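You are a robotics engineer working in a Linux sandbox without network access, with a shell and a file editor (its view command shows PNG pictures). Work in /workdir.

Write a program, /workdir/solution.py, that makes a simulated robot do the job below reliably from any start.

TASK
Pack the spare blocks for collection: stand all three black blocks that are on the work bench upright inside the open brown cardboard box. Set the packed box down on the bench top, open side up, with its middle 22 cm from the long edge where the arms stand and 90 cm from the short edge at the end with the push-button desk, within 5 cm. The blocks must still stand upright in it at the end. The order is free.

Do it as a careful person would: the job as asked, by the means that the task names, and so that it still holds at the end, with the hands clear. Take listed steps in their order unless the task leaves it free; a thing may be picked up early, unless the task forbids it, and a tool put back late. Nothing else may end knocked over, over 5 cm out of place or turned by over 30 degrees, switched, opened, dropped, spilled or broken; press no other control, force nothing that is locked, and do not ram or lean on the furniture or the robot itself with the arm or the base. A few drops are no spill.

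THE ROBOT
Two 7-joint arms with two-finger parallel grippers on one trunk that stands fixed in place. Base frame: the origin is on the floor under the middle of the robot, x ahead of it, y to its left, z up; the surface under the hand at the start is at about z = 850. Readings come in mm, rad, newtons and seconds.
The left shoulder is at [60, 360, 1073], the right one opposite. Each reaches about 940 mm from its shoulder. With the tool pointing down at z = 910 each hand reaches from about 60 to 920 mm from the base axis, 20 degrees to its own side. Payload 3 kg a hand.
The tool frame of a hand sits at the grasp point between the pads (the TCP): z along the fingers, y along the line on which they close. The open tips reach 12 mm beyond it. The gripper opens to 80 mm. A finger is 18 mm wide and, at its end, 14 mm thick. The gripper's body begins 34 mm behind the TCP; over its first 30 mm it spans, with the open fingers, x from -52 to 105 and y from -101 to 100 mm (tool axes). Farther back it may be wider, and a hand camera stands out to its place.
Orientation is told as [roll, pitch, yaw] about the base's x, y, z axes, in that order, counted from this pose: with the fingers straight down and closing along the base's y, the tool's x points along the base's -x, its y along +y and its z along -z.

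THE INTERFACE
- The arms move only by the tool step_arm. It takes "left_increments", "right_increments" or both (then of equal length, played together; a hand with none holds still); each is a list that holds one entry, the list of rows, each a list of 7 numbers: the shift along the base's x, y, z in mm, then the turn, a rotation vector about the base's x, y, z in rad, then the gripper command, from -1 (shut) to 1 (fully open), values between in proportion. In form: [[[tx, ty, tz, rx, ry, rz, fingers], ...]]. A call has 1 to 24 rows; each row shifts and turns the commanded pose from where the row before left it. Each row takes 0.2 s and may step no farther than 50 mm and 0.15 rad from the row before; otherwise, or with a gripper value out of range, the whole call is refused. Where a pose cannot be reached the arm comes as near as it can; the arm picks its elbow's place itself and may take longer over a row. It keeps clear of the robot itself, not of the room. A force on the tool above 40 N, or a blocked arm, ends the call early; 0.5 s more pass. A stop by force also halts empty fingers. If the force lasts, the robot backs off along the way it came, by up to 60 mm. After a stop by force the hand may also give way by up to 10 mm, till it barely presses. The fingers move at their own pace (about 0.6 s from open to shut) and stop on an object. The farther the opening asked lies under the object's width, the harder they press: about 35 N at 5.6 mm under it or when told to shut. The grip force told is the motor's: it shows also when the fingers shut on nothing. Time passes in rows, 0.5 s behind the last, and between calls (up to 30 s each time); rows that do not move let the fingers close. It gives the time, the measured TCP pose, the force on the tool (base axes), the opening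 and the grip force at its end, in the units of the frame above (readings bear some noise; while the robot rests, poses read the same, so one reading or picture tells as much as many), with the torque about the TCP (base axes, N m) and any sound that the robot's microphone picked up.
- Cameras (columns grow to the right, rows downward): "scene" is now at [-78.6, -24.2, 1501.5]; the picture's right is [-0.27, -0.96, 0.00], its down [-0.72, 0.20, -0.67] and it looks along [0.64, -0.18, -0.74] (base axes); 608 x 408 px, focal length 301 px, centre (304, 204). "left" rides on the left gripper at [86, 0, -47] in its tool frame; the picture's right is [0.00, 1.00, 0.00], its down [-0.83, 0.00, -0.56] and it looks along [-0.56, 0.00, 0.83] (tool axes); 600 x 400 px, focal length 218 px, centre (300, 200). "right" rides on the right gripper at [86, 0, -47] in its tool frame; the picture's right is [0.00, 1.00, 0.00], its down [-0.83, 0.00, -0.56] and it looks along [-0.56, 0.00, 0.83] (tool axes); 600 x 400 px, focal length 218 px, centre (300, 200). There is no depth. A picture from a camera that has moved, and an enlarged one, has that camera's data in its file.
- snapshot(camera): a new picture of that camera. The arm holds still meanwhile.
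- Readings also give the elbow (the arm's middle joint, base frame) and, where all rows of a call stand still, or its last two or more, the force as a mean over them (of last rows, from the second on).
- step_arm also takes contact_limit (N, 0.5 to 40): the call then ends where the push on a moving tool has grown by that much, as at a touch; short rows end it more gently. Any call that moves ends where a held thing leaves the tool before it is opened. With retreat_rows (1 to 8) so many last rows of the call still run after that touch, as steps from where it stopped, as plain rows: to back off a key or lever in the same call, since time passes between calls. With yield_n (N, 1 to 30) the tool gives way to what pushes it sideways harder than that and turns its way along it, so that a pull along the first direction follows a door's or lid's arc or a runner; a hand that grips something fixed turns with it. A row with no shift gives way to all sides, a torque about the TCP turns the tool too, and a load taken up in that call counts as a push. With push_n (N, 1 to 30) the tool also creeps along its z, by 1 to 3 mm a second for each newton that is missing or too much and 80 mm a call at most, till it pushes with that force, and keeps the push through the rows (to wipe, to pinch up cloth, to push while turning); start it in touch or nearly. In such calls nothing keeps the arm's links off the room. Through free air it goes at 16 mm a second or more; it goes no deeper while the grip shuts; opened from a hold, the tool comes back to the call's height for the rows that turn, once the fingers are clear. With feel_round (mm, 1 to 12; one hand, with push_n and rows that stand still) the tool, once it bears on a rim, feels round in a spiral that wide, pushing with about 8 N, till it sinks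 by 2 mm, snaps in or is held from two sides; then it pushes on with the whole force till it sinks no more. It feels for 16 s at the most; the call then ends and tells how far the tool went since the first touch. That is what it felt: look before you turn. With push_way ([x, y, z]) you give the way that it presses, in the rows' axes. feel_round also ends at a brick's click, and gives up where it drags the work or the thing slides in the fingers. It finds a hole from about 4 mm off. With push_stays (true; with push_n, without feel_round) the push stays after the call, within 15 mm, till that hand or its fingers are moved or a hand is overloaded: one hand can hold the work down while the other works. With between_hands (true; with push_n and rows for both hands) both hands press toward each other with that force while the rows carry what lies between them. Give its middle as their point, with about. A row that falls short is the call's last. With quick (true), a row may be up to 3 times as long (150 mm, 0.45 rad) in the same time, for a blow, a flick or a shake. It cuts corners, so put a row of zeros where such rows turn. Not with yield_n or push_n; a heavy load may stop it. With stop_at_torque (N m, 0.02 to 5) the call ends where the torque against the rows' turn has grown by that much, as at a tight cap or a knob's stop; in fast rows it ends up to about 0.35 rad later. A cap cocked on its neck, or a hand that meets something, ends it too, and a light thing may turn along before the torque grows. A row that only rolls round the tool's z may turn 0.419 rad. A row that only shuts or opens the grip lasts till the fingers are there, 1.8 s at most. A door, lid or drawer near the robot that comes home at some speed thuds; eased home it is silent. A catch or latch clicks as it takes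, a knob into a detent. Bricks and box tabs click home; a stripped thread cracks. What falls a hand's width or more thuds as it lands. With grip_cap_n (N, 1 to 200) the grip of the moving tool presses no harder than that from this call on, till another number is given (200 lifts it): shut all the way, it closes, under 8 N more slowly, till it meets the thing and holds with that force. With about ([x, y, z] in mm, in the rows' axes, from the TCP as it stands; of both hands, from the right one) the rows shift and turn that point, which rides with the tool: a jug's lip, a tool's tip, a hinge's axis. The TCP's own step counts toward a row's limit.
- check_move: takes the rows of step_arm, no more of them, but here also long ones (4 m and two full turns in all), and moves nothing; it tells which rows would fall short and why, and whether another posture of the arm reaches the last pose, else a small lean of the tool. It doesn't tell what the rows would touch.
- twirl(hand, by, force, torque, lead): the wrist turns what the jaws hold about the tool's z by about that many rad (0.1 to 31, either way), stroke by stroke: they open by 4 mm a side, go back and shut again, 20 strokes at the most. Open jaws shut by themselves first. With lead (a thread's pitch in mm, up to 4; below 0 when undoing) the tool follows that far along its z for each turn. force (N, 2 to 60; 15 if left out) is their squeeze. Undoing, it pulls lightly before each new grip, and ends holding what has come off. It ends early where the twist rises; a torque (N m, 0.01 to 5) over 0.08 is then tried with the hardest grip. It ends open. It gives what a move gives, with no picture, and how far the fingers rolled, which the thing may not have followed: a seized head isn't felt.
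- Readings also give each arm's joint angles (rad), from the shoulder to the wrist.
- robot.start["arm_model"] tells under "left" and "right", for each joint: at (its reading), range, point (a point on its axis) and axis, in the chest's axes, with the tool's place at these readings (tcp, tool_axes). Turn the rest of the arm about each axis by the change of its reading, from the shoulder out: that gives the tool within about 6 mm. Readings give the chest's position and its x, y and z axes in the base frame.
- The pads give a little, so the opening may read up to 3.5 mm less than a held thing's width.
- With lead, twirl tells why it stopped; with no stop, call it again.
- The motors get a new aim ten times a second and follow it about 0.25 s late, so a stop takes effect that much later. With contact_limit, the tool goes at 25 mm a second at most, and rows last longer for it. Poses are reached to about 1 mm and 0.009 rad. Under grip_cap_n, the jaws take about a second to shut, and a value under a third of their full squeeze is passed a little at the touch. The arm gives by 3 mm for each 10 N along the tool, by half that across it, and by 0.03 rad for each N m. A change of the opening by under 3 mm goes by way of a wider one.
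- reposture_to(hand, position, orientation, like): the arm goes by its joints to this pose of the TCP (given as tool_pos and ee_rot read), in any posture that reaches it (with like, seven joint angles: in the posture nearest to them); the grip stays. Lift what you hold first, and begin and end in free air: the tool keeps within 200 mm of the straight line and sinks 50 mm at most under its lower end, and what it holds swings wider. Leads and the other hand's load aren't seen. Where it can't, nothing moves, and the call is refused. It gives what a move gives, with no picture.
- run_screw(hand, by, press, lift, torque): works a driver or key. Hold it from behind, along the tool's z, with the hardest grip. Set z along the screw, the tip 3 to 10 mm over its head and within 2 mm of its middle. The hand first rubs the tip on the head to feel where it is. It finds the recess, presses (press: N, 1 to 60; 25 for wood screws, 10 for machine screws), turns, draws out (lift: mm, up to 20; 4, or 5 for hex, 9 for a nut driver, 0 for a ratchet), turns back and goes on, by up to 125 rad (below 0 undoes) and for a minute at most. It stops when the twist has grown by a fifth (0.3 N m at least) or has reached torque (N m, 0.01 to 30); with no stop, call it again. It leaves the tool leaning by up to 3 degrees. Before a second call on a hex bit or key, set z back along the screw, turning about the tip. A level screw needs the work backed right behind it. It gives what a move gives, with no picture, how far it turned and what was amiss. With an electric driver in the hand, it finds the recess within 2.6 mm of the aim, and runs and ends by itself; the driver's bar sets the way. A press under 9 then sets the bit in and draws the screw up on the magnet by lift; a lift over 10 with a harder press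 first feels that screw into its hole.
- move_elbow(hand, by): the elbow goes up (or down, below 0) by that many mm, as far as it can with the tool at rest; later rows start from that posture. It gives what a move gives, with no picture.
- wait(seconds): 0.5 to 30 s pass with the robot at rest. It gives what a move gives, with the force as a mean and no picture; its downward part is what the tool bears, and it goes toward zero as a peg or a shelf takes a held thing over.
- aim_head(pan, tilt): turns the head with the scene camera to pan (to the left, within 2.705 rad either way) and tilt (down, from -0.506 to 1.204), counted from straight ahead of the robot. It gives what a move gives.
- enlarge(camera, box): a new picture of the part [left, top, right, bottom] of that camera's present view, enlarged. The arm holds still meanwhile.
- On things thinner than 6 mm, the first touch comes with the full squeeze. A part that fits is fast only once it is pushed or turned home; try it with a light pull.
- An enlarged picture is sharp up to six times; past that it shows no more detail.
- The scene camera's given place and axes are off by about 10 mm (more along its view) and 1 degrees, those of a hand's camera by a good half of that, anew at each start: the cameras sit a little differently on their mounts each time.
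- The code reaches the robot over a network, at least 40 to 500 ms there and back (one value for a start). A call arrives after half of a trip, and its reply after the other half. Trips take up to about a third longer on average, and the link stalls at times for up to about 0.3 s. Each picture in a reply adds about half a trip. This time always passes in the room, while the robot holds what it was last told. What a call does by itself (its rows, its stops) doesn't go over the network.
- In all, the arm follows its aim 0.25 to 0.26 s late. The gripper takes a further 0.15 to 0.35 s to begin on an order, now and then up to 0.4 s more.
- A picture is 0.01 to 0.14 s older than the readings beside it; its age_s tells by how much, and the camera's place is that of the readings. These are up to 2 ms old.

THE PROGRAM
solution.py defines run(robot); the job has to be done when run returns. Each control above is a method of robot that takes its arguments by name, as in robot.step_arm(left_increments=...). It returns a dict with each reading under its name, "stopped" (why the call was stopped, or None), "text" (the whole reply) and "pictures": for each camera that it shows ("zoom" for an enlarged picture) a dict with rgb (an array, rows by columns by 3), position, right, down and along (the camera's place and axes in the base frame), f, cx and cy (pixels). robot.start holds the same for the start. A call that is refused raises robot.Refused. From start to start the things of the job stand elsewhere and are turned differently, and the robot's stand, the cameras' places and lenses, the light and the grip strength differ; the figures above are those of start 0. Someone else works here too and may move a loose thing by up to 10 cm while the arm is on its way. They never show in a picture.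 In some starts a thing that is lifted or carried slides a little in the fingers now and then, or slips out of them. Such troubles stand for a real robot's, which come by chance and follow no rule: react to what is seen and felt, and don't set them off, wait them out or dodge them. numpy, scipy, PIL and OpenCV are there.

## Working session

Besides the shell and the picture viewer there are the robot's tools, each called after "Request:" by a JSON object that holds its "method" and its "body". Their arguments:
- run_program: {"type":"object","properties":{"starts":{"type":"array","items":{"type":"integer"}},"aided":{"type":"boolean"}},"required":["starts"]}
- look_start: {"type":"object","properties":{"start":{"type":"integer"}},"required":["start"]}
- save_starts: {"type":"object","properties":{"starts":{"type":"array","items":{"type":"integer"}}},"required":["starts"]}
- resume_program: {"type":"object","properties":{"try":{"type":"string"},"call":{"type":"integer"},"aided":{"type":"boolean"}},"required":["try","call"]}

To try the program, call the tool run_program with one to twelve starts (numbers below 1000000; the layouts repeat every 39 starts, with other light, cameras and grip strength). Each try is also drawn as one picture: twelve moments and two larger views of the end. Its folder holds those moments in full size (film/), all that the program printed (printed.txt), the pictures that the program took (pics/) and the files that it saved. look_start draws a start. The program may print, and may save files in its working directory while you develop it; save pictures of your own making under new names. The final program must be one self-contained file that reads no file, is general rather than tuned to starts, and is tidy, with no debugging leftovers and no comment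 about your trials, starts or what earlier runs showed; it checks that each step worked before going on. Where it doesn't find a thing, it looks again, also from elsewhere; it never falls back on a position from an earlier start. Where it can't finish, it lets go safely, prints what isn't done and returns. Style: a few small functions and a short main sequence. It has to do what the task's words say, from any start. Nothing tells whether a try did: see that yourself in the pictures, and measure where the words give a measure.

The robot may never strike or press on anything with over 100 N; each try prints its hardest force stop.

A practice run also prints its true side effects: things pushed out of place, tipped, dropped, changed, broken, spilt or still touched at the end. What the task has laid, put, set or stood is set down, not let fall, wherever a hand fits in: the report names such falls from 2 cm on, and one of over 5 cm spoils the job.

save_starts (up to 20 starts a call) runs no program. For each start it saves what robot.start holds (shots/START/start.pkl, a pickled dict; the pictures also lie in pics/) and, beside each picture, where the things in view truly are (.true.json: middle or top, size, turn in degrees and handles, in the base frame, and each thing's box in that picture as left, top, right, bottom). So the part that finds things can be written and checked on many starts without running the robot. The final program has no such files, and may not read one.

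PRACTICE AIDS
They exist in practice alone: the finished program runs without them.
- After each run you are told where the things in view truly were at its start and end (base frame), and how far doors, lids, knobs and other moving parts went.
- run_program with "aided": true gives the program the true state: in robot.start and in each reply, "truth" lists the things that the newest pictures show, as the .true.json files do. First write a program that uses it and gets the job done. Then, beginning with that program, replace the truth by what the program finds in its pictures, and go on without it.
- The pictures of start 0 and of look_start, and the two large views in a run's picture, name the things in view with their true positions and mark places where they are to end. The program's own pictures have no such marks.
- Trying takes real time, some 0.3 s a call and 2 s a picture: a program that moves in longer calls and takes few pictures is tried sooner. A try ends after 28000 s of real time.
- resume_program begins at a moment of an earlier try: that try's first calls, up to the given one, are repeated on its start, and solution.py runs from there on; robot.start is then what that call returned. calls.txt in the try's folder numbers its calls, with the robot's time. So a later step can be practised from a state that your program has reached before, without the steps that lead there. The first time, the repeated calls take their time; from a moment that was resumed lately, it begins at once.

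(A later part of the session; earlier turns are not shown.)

Request:
{"method": "run_program", "body": {"starts": [1043,1044,1045,1046,1047,1048,1049,1050,1051,1052,1053,1054]}}

```text
start 1043: the program ran to its end; ended at 441 s after 264 calls; force stops 0; side effects: none; picture: runs/049_start1043/film.png
truly, at the start (base frame, mm): black block middle [513.0, 240.0, 898.0], turned 112.0 degrees; ship carton top [675.0, -130.0, 856.0], turned -111.0 degrees; black block middle [435.0, 62.0, 898.0], turned 78.0 degrees; black block middle [348.0, -111.0, 898.0], turned 165.0 degrees; open cardboard box middle [672.0, -131.0, 930.0], turned -111.0 degrees; work bench top [710.0, 150.0, 850.0], turned -90.0 degrees; pivot bush middle [652.0, -392.0, 863.0], turned -90.0 degrees; pivot bush middle [678.0, -408.0, 863.0], turned -50.0 degrees; pivot bush middle [648.0, -422.0, 863.0], turned -70.0 degrees; plug gauge middle [569.0, 385.0, 856.0], turned -78.0 degrees; parts bin middle [710.0, -420.0, 885.0], turned -90.0 degrees; pivot bush middle [677.0, -453.0, 864.0], turned -76.0 degrees; pivot bush middle [724.0, -440.0, 864.0], turned 34.0 degrees; cap screw middle [871.0, -408.0, 859.0], turned 20.0 degrees; line start button middle [725.0, -575.0, 943.0], slid to -0.0 (shut 0.0, open 4.0); cap screw middle [886.0, -419.0, 859.0], turned -158.0 degrees
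truly, at the end (base frame, mm): black block middle [469.0, -48.0, 904.0], turned 0.0 degrees; ship carton top [510.0, -47.0, 856.0], turned -90.0 degrees; black block middle [562.0, -12.0, 904.0], turned -180.0 degrees; black block middle [553.0, -83.0, 904.0], turned -179.0 degrees; open cardboard box middle [507.0, -49.0, 930.0], turned -90.0 degrees; work bench top [710.0, 150.0, 850.0], turned -90.0 degrees; plug gauge middle [569.0, 385.0, 856.0], turned -78.0 degrees
truly, parts that move: line start button slides from 0 (shut) to 4 (open) mm: -0 at the start, -0 to -0 on the way, -0 at the end; parts scale tare button slides from 0 (shut) to 2 (open) mm: -0 at the start, -0 to -0 on the way, -0 at the end; stop button slides from 0 (shut) to 4 (open) mm: -0 at the start, -0 to -0 on the way, -0 at the end; reset button slides from 0 (shut) to 4 (open) mm: -0 at the start, -0 to -0 on the way, -0 at the end; emergency stop button slides from 0 (shut) to 7 (open) mm: 0 at the start, 0 to 0 on the way, 0 at the end; far belt button slides from 0 (shut) to 4 (open) mm: -0 at the start, -0 to -0 on the way, -0 at the end; top bench drawer slides from 0 (shut) to 420 (open) mm: 0 at the start, 0 to 0 on the way, 0 at the end; near belt button slides from 0 (shut) to 4 (open) mm: -0 at the start, -0 to -0 on the way, -0 at the end
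Looking again: the block has slid in the fingers.
Done.

start 1044: the program ran to its end; ended at 1156 s after 566 calls; force stops 0; side effects: none; picture: runs/049_start1044/film.png
truly, at the start (base frame, mm): black block middle [406.0, 332.0, 898.0], turned 19.0 degrees; ship carton top [703.0, -171.0, 856.0], turned -176.0 degrees; black block middle [436.0, -9.0, 898.0], turned 99.0 degrees; black block middle [445.0, -153.0, 898.0], turned 80.0 degrees; open cardboard box middle [701.0, -168.0, 930.0], turned -176.0 degrees; work bench top [710.0, 150.0, 850.0], turned -90.0 degrees; pivot bush middle [652.0, -392.0, 863.0], turned -90.0 degrees; pivot bush middle [648.0, -422.0, 863.0], turned -70.0 degrees; pivot bush middle [678.0, -408.0, 863.0], turned -50.0 degrees; pivot bush middle [722.0, -384.0, 864.0], turned -131.0 degrees; pivot bush middle [677.0, -453.0, 864.0], turned -76.0 degrees; parts bin middle [710.0, -420.0, 885.0], turned -90.0 degrees; pivot bush middle [724.0, -439.0, 864.0], turned 34.0 degrees; line start button middle [725.0, -575.0, 943.0], slid to -0.0 (shut 0.0, open 4.0); plug gauge middle [626.0, 418.0, 856.0], turned -78.0 degrees; stop button middle [725.0, -670.0, 943.0], slid to -0.0 (shut 0.0, open 4.0)
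truly, at the end (base frame, mm): black block middle [469.0, -48.0, 904.0], turned 0.0 degrees; ship carton top [511.0, -48.0, 856.0], turned -90.0 degrees; black block middle [557.0, -8.0, 904.0], turned 178.0 degrees; black block middle [550.0, -80.0, 904.0], turned 178.0 degrees; open cardboard box middle [508.0, -50.0, 930.0], turned -90.0 degrees; work bench top [710.0, 150.0, 850.0], turned -90.0 degrees; plug gauge middle [626.0, 418.0, 856.0], turned -78.0 degrees
truly, parts that move: line start button slides from 0 (shut) to 4 (open) mm: -0 at the start, -0 to -0 on the way, -0 at the end; stop button slides from 0 (shut) to 4 (open) mm: -0 at the start, -0 to -0 on the way, -0 at the end; parts scale tare button slides from 0 (shut) to 2 (open) mm: -0 at the start, -0 to -0 on the way, -0 at the end; reset button slides from 0 (shut) to 4 (open) mm: -0 at the start, -0 to -0 on the way, -0 at the end; emergency stop button slides from 0 (shut) to 7 (open) mm: 0 at the start, 0 to 0 on the way, 0 at the end; far belt button slides from 0 (shut) to 4 (open) mm: -0 at the start, -0 to -0 on the way, -0 at the end; line direction switch turns from -40 (shut) to 40 (open) degrees: -40 at the start, -40 to -40 on the way, -40 at the end; top bench drawer slides from 0 (shut) to 420 (open) mm: 0 at the start, 0 to 0 on the way, 0 at the end
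Looking again: the load slipped.
Looking again: the load slipped.
Looking again: the load slipped.
Looking again: the load slipped.
Looking again: the block has slid in the fingers.
Done.

start 1045: the program ran to its end; ended at 396 s after 220 calls; force stops 0; side effects: none; picture: runs/049_start1045/film.png
truly, at the start (base frame, mm): black block middle [722.0, 90.0, 898.0], turned 77.0 degrees; ship carton top [719.0, -127.0, 856.0], turned 179.0 degrees; black block middle [501.0, -144.0, 898.0], turned 92.0 degrees; black block middle [564.0, -454.0, 898.0], turned 7.0 degrees; open cardboard box middle [717.0, -124.0, 930.0], turned 179.0 degrees; work bench top [760.0, 200.0, 850.0], turned -90.0 degrees; pivot bush middle [698.0, -372.0, 863.0], turned -70.0 degrees; pivot bush middle [702.0, -342.0, 863.0], turned -90.0 degrees; pivot bush middle [728.0, -358.0, 863.0], turned -50.0 degrees; pivot bush middle [727.0, -403.0, 864.0], turned -76.0 degrees; line start button middle [775.0, -525.0, 943.0], slid to -0.0 (shut 0.0, open 4.0); parts bin middle [760.0, -370.0, 885.0], turned -90.0 degrees; parts scale tare button middle [694.0, 635.0, 869.0], slid to -0.0 (shut 0.0, open 2.0); pivot bush middle [772.0, -334.0, 864.0], turned -131.0 degrees; pivot bush middle [774.0, -389.0, 864.0], turned 34.0 degrees; stop button middle [775.0, -620.0, 943.0], slid to -0.0 (shut 0.0, open 4.0)
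truly, at the end (base frame, mm): black block middle [605.0, 37.0, 904.0], turned -179.0 degrees; ship carton top [562.0, 2.0, 856.0], turned 90.0 degrees; black block middle [521.0, 3.0, 904.0], turned 0.0 degrees; black block middle [604.0, -32.0, 904.0], turned 0.0 degrees; open cardboard box middle [565.0, 4.0, 930.0], turned 90.0 degrees; pivot bush middle [702.0, -342.0, 863.0], turned -90.0 degrees; pivot bush middle [698.0, -372.0, 863.0], turned -70.0 degrees; pivot bush middle [728.0, -358.0, 863.0], turned -50.0 degrees; pivot bush middle [727.0, -403.0, 864.0], turned -76.0 degrees; parts bin middle [760.0, -370.0, 885.0], turned -90.0 degrees; pivot bush middle [772.0, -334.0, 864.0], turned -131.0 degrees; line start button middle [775.0, -525.0, 943.0], slid to -0.0 (shut 0.0, open 4.0); pivot bush middle [774.0, -389.0, 864.0], turned 34.0 degrees; far belt button middle [865.0, -525.0, 943.0], slid to -0.0 (shut 0.0, open 4.0)
truly, parts that move: line start button slides from 0 (shut) to 4 (open) mm: -0 at the start, -0 to -0 on the way, -0 at the end; parts scale tare button slides from 0 (shut) to 2 (open) mm: -0 at the start, -0 to -0 on the way, -0 at the end; stop button slides from 0 (shut) to 4 (open) mm: -0 at the start, -0 to -0 on the way, -0 at the end; reset button slides from 0 (shut) to 4 (open) mm: -0 at the start, -0 to -0 on the way, -0 at the end; emergency stop button slides from 0 (shut) to 7 (open) mm: 0 at the start, 0 to 0 on the way, 0 at the end; far belt button slides from 0 (shut) to 4 (open) mm: -0 at the start, -0 to -0 on the way, -0 at the end; near belt button slides from 0 (shut) to 4 (open) mm: -0 at the start, -0 to -0 on the way, -0 at the end; air valve lever turns from 0 (shut) to 90 (open) degrees: 0 at the start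, 0 to 0 on the way, 0 at the end
Done.

start 1046: the program ran to its end; ended at 360 s after 216 calls; force stops 0; side effects: none; picture: runs/049_start1046/film.png
truly, at the start (base frame, mm): black block middle [492.0, 310.0, 898.0], turned 152.0 degrees; black block middle [474.0, -37.0, 898.0], turned -28.0 degrees; black block middle [499.0, -150.0, 898.0], turned 83.0 degrees; open cardboard box middle [801.0, -43.0, 930.0], turned 180.0 degrees; work bench top [760.0, 100.0, 850.0], turned -90.0 degrees; plug gauge middle [676.0, 431.0, 856.0], turned -78.0 degrees; parts scale tare button middle [694.0, 535.0, 869.0], slid to -0.0 (shut 0.0, open 2.0); pivot bush middle [702.0, -442.0, 863.0], turned -90.0 degrees; pivot bush middle [698.0, -472.0, 863.0], turned -70.0 degrees
truly, at the end (base frame, mm): black block middle [605.0, -67.0, 904.0], turned -180.0 degrees; ship carton top [562.0, -98.0, 856.0], turned -90.0 degrees; black block middle [519.0, -101.0, 904.0], turned -180.0 degrees; black block middle [608.0, -135.0, 904.0], turned 0.0 degrees; open cardboard box middle [559.0, -100.0, 930.0], turned -90.0 degrees; work bench top [760.0, 100.0, 850.0], turned -90.0 degrees; plug gauge middle [676.0, 431.0, 856.0], turned -78.0 degrees
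truly, parts that move: parts scale tare button slides from 0 (shut) to 2 (open) mm: -0 at the start, -0 to -0 on the way, -0 at the end; line start button slides from 0 (shut) to 4 (open) mm: -0 at the start, -0 to -0 on the way, -0 at the end; stop button slides from 0 (shut) to 4 (open) mm: -0 at the start, -0 to -0 on the way, -0 at the end; top bench drawer slides from 0 (shut) to 420 (open) mm: 0 at the start, 0 to 0 on the way, 0 at the end; far belt button slides from 0 (shut) to 4 (open) mm: -0 at the start, -0 to -0 on the way, -0 at the end; near belt button slides from 0 (shut) to 4 (open) mm: -0 at the start, -0 to -0 on the way, -0 at the end
Done.

start 1047: the program ran to its end; ended at 1095 s after 548 calls; force stops 0; side effects: none; picture: runs/049_start1047/film.png
truly, at the start (base frame, mm): black block middle [386.0, 215.0, 898.0], turned -110.0 degrees; black block middle [391.0, -22.0, 898.0], turned -118.0 degrees; black block middle [467.0, -231.0, 898.0], turned -163.0 degrees; open cardboard box middle [764.0, -6.0, 930.0], turned 36.0 degrees; work bench top [760.0, 200.0, 850.0], turned -90.0 degrees; plug gauge middle [676.0, 300.0, 856.0], turned -78.0 degrees; pivot bush middle [702.0, -342.0, 863.0], turned -90.0 degrees; pivot bush middle [698.0, -372.0, 863.0], turned -70.0 degrees; pivot bush middle [728.0, -358.0, 863.0], turned -50.0 degrees; pivot bush middle [727.0, -403.0, 864.0], turned -76.0 degrees; parts bin middle [760.0, -370.0, 885.0], turned -90.0 degrees; pivot bush middle [772.0, -335.0, 864.0], turned -131.0 degrees; pivot bush middle [774.0, -390.0, 864.0], turned 34.0 degrees
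truly, at the end (base frame, mm): black block middle [602.0, 39.0, 904.0], turned 0.0 degrees; ship carton top [559.0, 3.0, 856.0], turned 90.0 degrees; black block middle [518.0, 1.0, 904.0], turned -180.0 degrees; black block middle [601.0, -33.0, 904.0], turned 0.0 degrees; open cardboard box middle [562.0, 5.0, 930.0], turned 90.0 degrees; pivot bush middle [702.0, -342.0, 863.0], turned -90.0 degrees; pivot bush middle [698.0, -372.0, 863.0], turned -70.0 degrees; pivot bush middle [728.0, -358.0, 863.0], turned -50.0 degrees; pivot bush middle [727.0, -403.0, 864.0], turned -76.0 degrees; parts bin middle [760.0, -370.0, 885.0], turned -90.0 degrees; pivot bush middle [772.0, -335.0, 864.0], turned -131.0 degrees; line start button middle [775.0, -525.0, 943.0], slid to -0.0 (shut 0.0, open 4.0); pivot bush middle [774.0, -390.0, 864.0], turned 34.0 degrees
truly, parts that move: parts scale tare button slides from 0 (shut) to 2 (open) mm: -0 at the start, -0 to -0 on the way, -0 at the end; line start button slides from 0 (shut) to 4 (open) mm: -0 at the start, -0 to -0 on the way, -0 at the end; stop button slides from 0 (shut) to 4 (open) mm: -0 at the start, -0 to -0 on the way, -0 at the end; reset button slides from 0 (shut) to 4 (open) mm: -0 at the start, -0 to -0 on the way, -0 at the end; emergency stop button slides from 0 (shut) to 7 (open) mm: 0 at the start, 0 to 0 on the way, 0 at the end; far belt button slides from 0 (shut) to 4 (open) mm: -0 at the start, -0 to -0 on the way, -0 at the end
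Looking again: the load slipped.
Looking again: the load slipped.
Looking again: the load slipped.
Looking again: the load slipped.
Looking again: the block has been moved.
Looking again: the load slipped.
Looking again: the load slipped.
Looking again: the load slipped.
Done.

start 1048: the program ran to its end; ended at 380 s after 240 calls; force stops 0; side effects: none; picture: runs/049_start1048/film.png
truly, at the start (base frame, mm): black block middle [634.0, 105.0, 898.0], turned -105.0 degrees; ship carton top [730.0, -142.0, 856.0], turned 0.0 degrees; black block middle [433.0, -71.0, 898.0], turned 7.0 degrees; black block middle [510.0, -195.0, 898.0], turned 68.0 degrees; open cardboard box middle [732.0, -145.0, 930.0], turned 0.0 degrees; work bench top [710.0, 150.0, 850.0], turned -90.0 degrees; plug gauge middle [626.0, 293.0, 856.0], turned -78.0 degrees; pivot bush middle [652.0, -392.0, 863.0], turned -90.0 degrees; pivot bush middle [648.0, -422.0, 863.0], turned -70.0 degrees; pivot bush middle [678.0, -408.0, 863.0], turned -50.0 degrees; pivot bush middle [722.0, -384.0, 864.0], turned -131.0 degrees; parts bin middle [710.0, -420.0, 885.0], turned -90.0 degrees; pivot bush middle [677.0, -453.0, 864.0], turned -76.0 degrees; pivot bush middle [724.0, -439.0, 864.0], turned 34.0 degrees; line start button middle [725.0, -575.0, 943.0], slid to -0.0 (shut 0.0, open 4.0); far belt button middle [815.0, -575.0, 943.0], slid to -0.0 (shut 0.0, open 4.0)
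truly, at the end (base frame, mm): black block middle [556.0, -14.0, 904.0], turned 0.0 degrees; black block middle [471.0, -48.0, 904.0], turned -180.0 degrees; black block middle [554.0, -86.0, 904.0], turned 180.0 degrees; open cardboard box middle [514.0, -47.0, 930.0], turned 90.0 degrees; work bench top [710.0, 150.0, 850.0], turned -90.0 degrees; plug gauge middle [626.0, 293.0, 856.0], turned -78.0 degrees
truly, parts that move: line start button slides from 0 (shut) to 4 (open) mm: -0 at the start, -0 to -0 on the way, -0 at the end; far belt button slides from 0 (shut) to 4 (open) mm: -0 at the start, -0 to -0 on the way, -0 at the end; parts scale tare button slides from 0 (shut) to 2 (open) mm: -0 at the start, -0 to -0 on the way, -0 at the end; stop button slides from 0 (shut) to 4 (open) mm: -0 at the start, -0 to -0 on the way, -0 at the end; reset button slides from 0 (shut) to 4 (open) mm: -0 at the start, -0 to -0 on the way, -0 at the end; emergency stop button slides from 0 (shut) to 7 (open) mm: 0 at the start, 0 to 0 on the way, 0 at the end; line direction switch turns from -40 (shut) to 40 (open) degrees: -40 at the start, -40 to -40 on the way, -40 at the end; ram switch turns from -40 (shut) to 40 (open) degrees: -40 at the start, -40 to -40 on the way, -40 at the end
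Done.

start 1049: the program ran to its end; ended at 932 s after 468 calls; force stops 0; side effects: none; picture: runs/049_start1049/film.png
truly, at the start (base frame, mm): black block middle [453.0, 2.0, 898.0], turned -78.0 degrees; ship carton top [675.0, -33.0, 856.0], turned -84.0 degrees; black block middle [367.0, -227.0, 898.0], turned 140.0 degrees; black block middle [377.0, -460.0, 898.0], turned 164.0 degrees; open cardboard box middle [672.0, -35.0, 930.0], turned -84.0 degrees; work bench top [710.0, 100.0, 850.0], turned -90.0 degrees; pivot bush middle [648.0, -472.0, 863.0], turned -70.0 degrees; pivot bush middle [652.0, -442.0, 863.0], turned -90.0 degrees; pivot bush middle [678.0, -458.0, 863.0], turned -50.0 degrees; pivot bush middle [677.0, -503.0, 864.0], turned -76.0 degrees; parts bin middle [710.0, -470.0, 885.0], turned -90.0 degrees; pivot bush middle [722.0, -434.0, 864.0], turned -131.0 degrees; pivot bush middle [724.0, -489.0, 864.0], turned 34.0 degrees; line start button middle [725.0, -625.0, 943.0], slid to -0.0 (shut 0.0, open 4.0); plug gauge middle [626.0, 247.0, 856.0], turned -78.0 degrees; stop button middle [725.0, -720.0, 943.0], slid to -0.0 (shut 0.0, open 4.0)
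truly, at the end (base frame, mm): black block middle [557.0, -64.0, 904.0], turned 1.0 degrees; ship carton top [516.0, -98.0, 856.0], turned -90.0 degrees; black block middle [561.0, -135.0, 904.0], turned -179.0 degrees; black block middle [473.0, -99.0, 904.0], turned 0.0 degrees; open cardboard box middle [514.0, -100.0, 930.0], turned -90.0 degrees; work bench top [710.0, 100.0, 850.0], turned -90.0 degrees; plug gauge middle [626.0, 247.0, 856.0], turned -78.0 degrees
truly, parts that move: line start button slides from 0 (shut) to 4 (open) mm: -0 at the start, -0 to -0 on the way, -0 at the end; stop button slides from 0 (shut) to 4 (open) mm: -0 at the start, -0 to -0 on the way, -0 at the end; parts scale tare button slides from 0 (shut) to 2 (open) mm: -0 at the start, -0 to -0 on the way, -0 at the end; reset button slides from 0 (shut) to 4 (open) mm: -0 at the start, -0 to -0 on the way, -0 at the end; emergency stop button slides from 0 (shut) to 7 (open) mm: 0 at the start, 0 to 0 on the way, 0 at the end; far belt button slides from 0 (shut) to 4 (open) mm: -0 at the start, -0 to -0 on the way, -0 at the end; top bench drawer slides from 0 (shut) to 420 (open) mm: 0 at the start, 0 to 0 on the way, 0 at the end; middle bench drawer slides from 0 (shut) to 420 (open) mm: 0 at the start, 0 to 0 on the way, 0 at the end
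Looking again: the load slipped.
Looking again: the block has slid in the fingers.
Looking again: the block has slid in the fingers.
Looking again: the load slipped.
Looking again: the load slipped.
Looking again: the hand met something.
Done.

start 1050: the program ran to its end; ended at 366 s after 239 calls; force stops 0; side effects: none; picture: runs/049_start1050/film.png
truly, at the start (base frame, mm): black block middle [342.0, 345.0, 898.0], turned 163.0 degrees; ship carton top [750.0, 68.0, 856.0], turned -69.0 degrees; black block middle [393.0, 54.0, 898.0], turned -155.0 degrees; black block middle [451.0, -213.0, 898.0], turned 20.0 degrees; open cardboard box middle [748.0, 65.0, 930.0], turned -69.0 degrees; work bench top [710.0, 250.0, 850.0], turned -90.0 degrees; pivot bush middle [652.0, -292.0, 863.0], turned -90.0 degrees; pivot bush middle [648.0, -322.0, 863.0], turned -70.0 degrees; pivot bush middle [678.0, -308.0, 863.0], turned -50.0 degrees; pivot bush middle [722.0, -285.0, 864.0], turned -131.0 degrees; parts bin middle [710.0, -320.0, 885.0], turned -90.0 degrees; pivot bush middle [677.0, -353.0, 864.0], turned -76.0 degrees; pivot bush middle [724.0, -340.0, 864.0], turned 34.0 degrees; line start button middle [725.0, -475.0, 943.0], slid to -0.0 (shut 0.0, open 4.0); plug gauge middle [538.0, 485.0, 856.0], turned -78.0 degrees; cap screw middle [871.0, -308.0, 859.0], turned 20.0 degrees
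truly, at the end (base frame, mm): black block middle [471.0, 52.0, 904.0], turned 0.0 degrees; ship carton top [514.0, 53.0, 856.0], turned -90.0 degrees; black block middle [561.0, 90.0, 904.0], turned -179.0 degrees; black block middle [554.0, 15.0, 904.0], turned 0.0 degrees; open cardboard box middle [511.0, 51.0, 930.0], turned -90.0 degrees; pivot bush middle [652.0, -292.0, 863.0], turned -90.0 degrees; pivot bush middle [648.0, -322.0, 863.0], turned -70.0 degrees; pivot bush middle [678.0, -308.0, 863.0], turned -50.0 degrees; pivot bush middle [677.0, -353.0, 864.0], turned -76.0 degrees; parts bin middle [710.0, -320.0, 885.0], turned -90.0 degrees; pivot bush middle [722.0, -285.0, 864.0], turned -131.0 degrees; line start button middle [725.0, -475.0, 943.0], slid to -0.0 (shut 0.0, open 4.0); pivot bush middle [724.0, -340.0, 864.0], turned 34.0 degrees
truly, parts that move: line start button slides from 0 (shut) to 4 (open) mm: -0 at the start, -0 to -0 on the way, -0 at the end; stop button slides from 0 (shut) to 4 (open) mm: -0 at the start, -0 to -0 on the way, -0 at the end; reset button slides from 0 (shut) to 4 (open) mm: -0 at the start, -0 to -0 on the way, -0 at the end; parts scale tare button slides from 0 (shut) to 2 (open) mm: -0 at the start, -0 to -0 on the way, -0 at the end; emergency stop button slides from 0 (shut) to 7 (open) mm: 0 at the start, 0 to 0 on the way, 0 at the end; near belt button slides from 0 (shut) to 4 (open) mm: -0 at the start, -0 to -0 on the way, -0 at the end; far belt button slides from 0 (shut) to 4 (open) mm: -0 at the start, -0 to -0 on the way, -0 at the end; air valve lever turns from 0 (shut) to 90 (open) degrees: 0 at the start, 0 to 0 on the way, 0 at the end
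Done.

start 1051: the program ran to its end; ended at 388 s after 240 calls; force stops 0; side effects: none; picture: runs/049_start1051/film.png
truly, at the start (base frame, mm): black block middle [464.0, 5.0, 898.0], turned 0.0 degrees; black block middle [474.0, -105.0, 898.0], turned 20.0 degrees; black block middle [430.0, -231.0, 898.0], turned 93.0 degrees; open cardboard box middle [766.0, -69.0, 930.0], turned 3.0 degrees; work bench top [710.0, 200.0, 850.0], turned -90.0 degrees; pivot bush middle [652.0, -342.0, 863.0], turned -90.0 degrees; pivot bush middle [648.0, -372.0, 863.0], turned -70.0 degrees; pivot bush middle [678.0, -358.0, 863.0], turned -50.0 degrees; pivot bush middle [677.0, -403.0, 864.0], turned -76.0 degrees; plug gauge middle [626.0, 352.0, 856.0], turned -78.0 degrees; pivot bush middle [722.0, -334.0, 864.0], turned -131.0 degrees; parts bin middle [710.0, -370.0, 885.0], turned -90.0 degrees; pivot bush middle [724.0, -389.0, 864.0], turned 34.0 degrees; line start button middle [725.0, -525.0, 943.0], slid to -0.0 (shut 0.0, open 4.0)
truly, at the end (base frame, mm): black block middle [558.0, 42.0, 904.0], turned 0.0 degrees; ship carton top [512.0, 1.0, 856.0], turned 90.0 degrees; black block middle [553.0, -36.0, 904.0], turned 1.0 degrees; black block middle [467.0, 1.0, 904.0], turned -179.0 degrees; open cardboard box middle [514.0, 3.0, 930.0], turned 90.0 degrees; pivot bush middle [652.0, -342.0, 863.0], turned -90.0 degrees; pivot bush middle [648.0, -372.0, 863.0], turned -70.0 degrees; pivot bush middle [678.0, -358.0, 863.0], turned -50.0 degrees; pivot bush middle [677.0, -403.0, 864.0], turned -76.0 degrees; parts bin middle [710.0, -370.0, 885.0], turned -90.0 degrees; pivot bush middle [722.0, -334.0, 864.0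], turned -131.0 degrees; line start button middle [725.0, -525.0, 943.0], slid to -0.0 (shut 0.0, open 4.0); pivot bush middle [724.0, -389.0, 864.0], turned 34.0 degrees
truly, parts that move: line start button slides from 0 (shut) to 4 (open) mm: -0 at the start, -0 to -0 on the way, -0 at the end; stop button slides from 0 (shut) to 4 (open) mm: -0 at the start, -0 to -0 on the way, -0 at the end; parts scale tare button slides from 0 (shut) to 2 (open) mm: -0 at the start, -0 to -0 on the way, -0 at the end; reset button slides from 0 (shut) to 4 (open) mm: -0 at the start, -0 to -0 on the way, -0 at the end; emergency stop button slides from 0 (shut) to 7 (open) mm: 0 at the start, 0 to 0 on the way, 0 at the end; far belt button slides from 0 (shut) to 4 (open) mm: -0 at the start, -0 to -0 on the way, -0 at the end; ram switch turns from -40 (shut) to 40 (open) degrees: -40 at the start, -40 to -40 on the way, -40 at the end; line direction switch turns from -40 (shut) to 40 (open) degrees: -40 at the start, -40 to -40 on the way, -40 at the end
Done.

start 1052: the program ran to its end; ended at 840 s after 405 calls; force stops 0; side effects: none; picture: runs/049_start1052/film.png
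truly, at the start (base frame, mm): black block middle [506.0, 214.0, 898.0], turned 77.0 degrees; ship carton top [692.0, -196.0, 856.0], turned -173.0 degrees; black block middle [374.0, -99.0, 898.0], turned 148.0 degrees; black block middle [319.0, -295.0, 898.0], turned -24.0 degrees; open cardboard box middle [690.0, -194.0, 930.0], turned -173.0 degrees; work bench top [710.0, 100.0, 850.0], turned -90.0 degrees; plug gauge middle [559.0, 335.0, 856.0], turned -78.0 degrees; pivot bush middle [652.0, -442.0, 863.0], turned -90.0 degrees; pivot bush middle [648.0, -472.0, 863.0], turned -70.0 degrees; pivot bush middle [678.0, -458.0, 863.0], turned -50.0 degrees; parts bin middle [710.0, -470.0, 885.0], turned -90.0 degrees; pivot bush middle [677.0, -503.0, 864.0], turned -76.0 degrees; pivot bush middle [724.0, -490.0, 864.0], turned 34.0 degrees
truly, at the end (base frame, mm): black block middle [468.0, -97.0, 904.0], turned 0.0 degrees; ship carton top [512.0, -97.0, 856.0], turned -90.0 degrees; black block middle [557.0, -62.0, 904.0], turned -180.0 degrees; black block middle [557.0, -136.0, 904.0], turned 0.0 degrees; open cardboard box middle [509.0, -99.0, 930.0], turned -90.0 degrees; work bench top [710.0, 100.0, 850.0], turned -90.0 degrees; plug gauge middle [559.0, 335.0, 856.0], turned -78.0 degrees
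truly, parts that move: parts scale tare button slides from 0 (shut) to 2 (open) mm: -0 at the start, -0 to -0 on the way, -0 at the end; line start button slides from 0 (shut) to 4 (open) mm: -0 at the start, -0 to -0 on the way, -0 at the end; stop button slides from 0 (shut) to 4 (open) mm: -0 at the start, -0 to -0 on the way, -0 at the end; emergency stop button slides from 0 (shut) to 7 (open) mm: 0 at the start, 0 to 0 on the way, 0 at the end; reset button slides from 0 (shut) to 4 (open) mm: -0 at the start, -0 to -0 on the way, -0 at the end; far belt button slides from 0 (shut) to 4 (open) mm: -0 at the start, -0 to -0 on the way, -0 at the end; ram switch turns from -40 (shut) to 40 (open) degrees: -40 at the start, -40 to -40 on the way, -40 at the end; line direction switch turns from -40 (shut) to 40 (open) degrees: -40 at the start, -40 to -40 on the way, -40 at the end
Looking again: the load slipped.
Looking again: the load slipped.
Looking again: an arm did not arrive.
Looking again: the block has slid in the fingers.
Done.

start 1053: the program ran to its end; ended at 347 s after 210 calls; force stops 0; side effects: none; picture: runs/049_start1053/film.png
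truly, at the start (base frame, mm): black block middle [377.0, 217.0, 898.0], turned 18.0 degrees; black block middle [335.0, -4.0, 898.0], turned 124.0 degrees; black block middle [428.0, -347.0, 898.0], turned 17.0 degrees; open cardboard box middle [748.0, 18.0, 930.0], turned -148.0 degrees; work bench top [710.0, 150.0, 850.0], turned -90.0 degrees; pivot bush middle [652.0, -392.0, 863.0], turned -90.0 degrees; pivot bush middle [648.0, -422.0, 863.0], turned -70.0 degrees; pivot bush middle [678.0, -408.0, 863.0], turned -50.0 degrees; parts bin middle [710.0, -420.0, 885.0], turned -90.0 degrees; pivot bush middle [677.0, -453.0, 864.0], turned -76.0 degrees; pivot bush middle [724.0, -439.0, 864.0], turned 34.0 degrees; plug gauge middle [626.0, 416.0, 856.0], turned -78.0 degrees; line start button middle [725.0, -575.0, 943.0], slid to -0.0 (shut 0.0, open 4.0)
truly, at the end (base frame, mm): black block middle [463.0, -50.0, 904.0], turned 179.0 degrees; ship carton top [512.0, -46.0, 856.0], turned -90.0 degrees; black block middle [562.0, -14.0, 904.0], turned 180.0 degrees; black block middle [561.0, -84.0, 904.0], turned -1.0 degrees; open cardboard box middle [509.0, -48.0, 930.0], turned -90.0 degrees; work bench top [710.0, 150.0, 850.0], turned -90.0 degrees; plug gauge middle [626.0, 416.0, 856.0], turned -78.0 degrees
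truly, parts that move: line start button slides from 0 (shut) to 4 (open) mm: -0 at the start, -0 to -0 on the way, -0 at the end; parts scale tare button slides from 0 (shut) to 2 (open) mm: -0 at the start, -0 to -0 on the way, -0 at the end; stop button slides from 0 (shut) to 4 (open) mm: -0 at the start, -0 to -0 on the way, -0 at the end; reset button slides from 0 (shut) to 4 (open) mm: -0 at the start, -0 to -0 on the way, -0 at the end; emergency stop button slides from 0 (shut) to 7 (open) mm: 0 at the start, 0 to 0 on the way, 0 at the end; far belt button slides from 0 (shut) to 4 (open) mm: -0 at the start, -0 to -0 on the way, -0 at the end; top bench drawer slides from 0 (shut) to 420 (open) mm: 0 at the start, 0 to 0 on the way, 0 at the end
Done.

start 1054: the program ran to its end; ended at 428 s after 239 calls; force stops 0; side effects: none; picture: runs/049_start1054/film.png
truly, at the start (base frame, mm): black block middle [379.0, 75.0, 898.0], turned 0.0 degrees; ship carton top [729.0, -56.0, 856.0], turned 59.0 degrees; black block middle [282.0, -3.0, 898.0], turned -37.0 degrees; black block middle [456.0, -157.0, 898.0], turned 177.0 degrees; open cardboard box middle [732.0, -56.0, 930.0], turned 59.0 degrees; work bench top [660.0, 100.0, 850.0], turned -90.0 degrees; plug gauge middle [619.0, 335.0, 856.0], turned -78.0 degrees; pivot bush middle [672.0, -434.0, 864.0], turned -131.0 degrees; pivot bush middle [602.0, -442.0, 863.0], turned -90.0 degrees; parts bin middle [660.0, -470.0, 885.0], turned -90.0 degrees; pivot bush middle [628.0, -458.0, 863.0], turned -50.0 degrees; pivot bush middle [598.0, -472.0, 863.0], turned -70.0 degrees; pivot bush middle [674.0, -489.0, 864.0], turned 34.0 degrees; pivot bush middle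 [627.0, -503.0, 864.0], turned -76.0 degrees; cap screw middle [797.0, -453.0, 859.0], turned 8.0 degrees; line start button middle [675.0, -625.0, 943.0], slid to -0.0 (shut 0.0, open 4.0)
truly, at the end (base frame, mm): black block middle [510.0, -65.0, 904.0], turned 0.0 degrees; black block middle [423.0, -95.0, 904.0], turned 1.0 degrees; black block middle [512.0, -130.0, 904.0], turned 180.0 degrees; open cardboard box middle [465.0, -96.0, 930.0], turned 90.0 degrees; work bench top [660.0, 100.0, 850.0], turned -90.0 degrees; plug gauge middle [619.0, 335.0, 856.0], turned -78.0 degrees
truly, parts that move: line start button slides from 0 (shut) to 4 (open) mm: -0 at the start, -0 to -0 on the way, -0 at the end; parts scale tare button slides from 0 (shut) to 2 (open) mm: -0 at the start, -0 to -0 on the way, -0 at the end; stop button slides from 0 (shut) to 4 (open) mm: -0 at the start, -0 to -0 on the way, -0 at the end; reset button slides from 0 (shut) to 4 (open) mm: -0 at the start, -0 to -0 on the way, -0 at the end; emergency stop button slides from 0 (shut) to 7 (open) mm: 0 at the start, 0 to 0 on the way, 0 at the end; far belt button slides from 0 (shut) to 4 (open) mm: -0 at the start, -0 to -0 on the way, -0 at the end; near belt button slides from 0 (shut) to 4 (open) mm: -0 at the start, -0 to -0 on the way, -0 at the end; top bench drawer slides from 0 (shut) to 420 (open) mm: 0 at the start, 0 to 0 on the way, 0 at the end
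Done.
```

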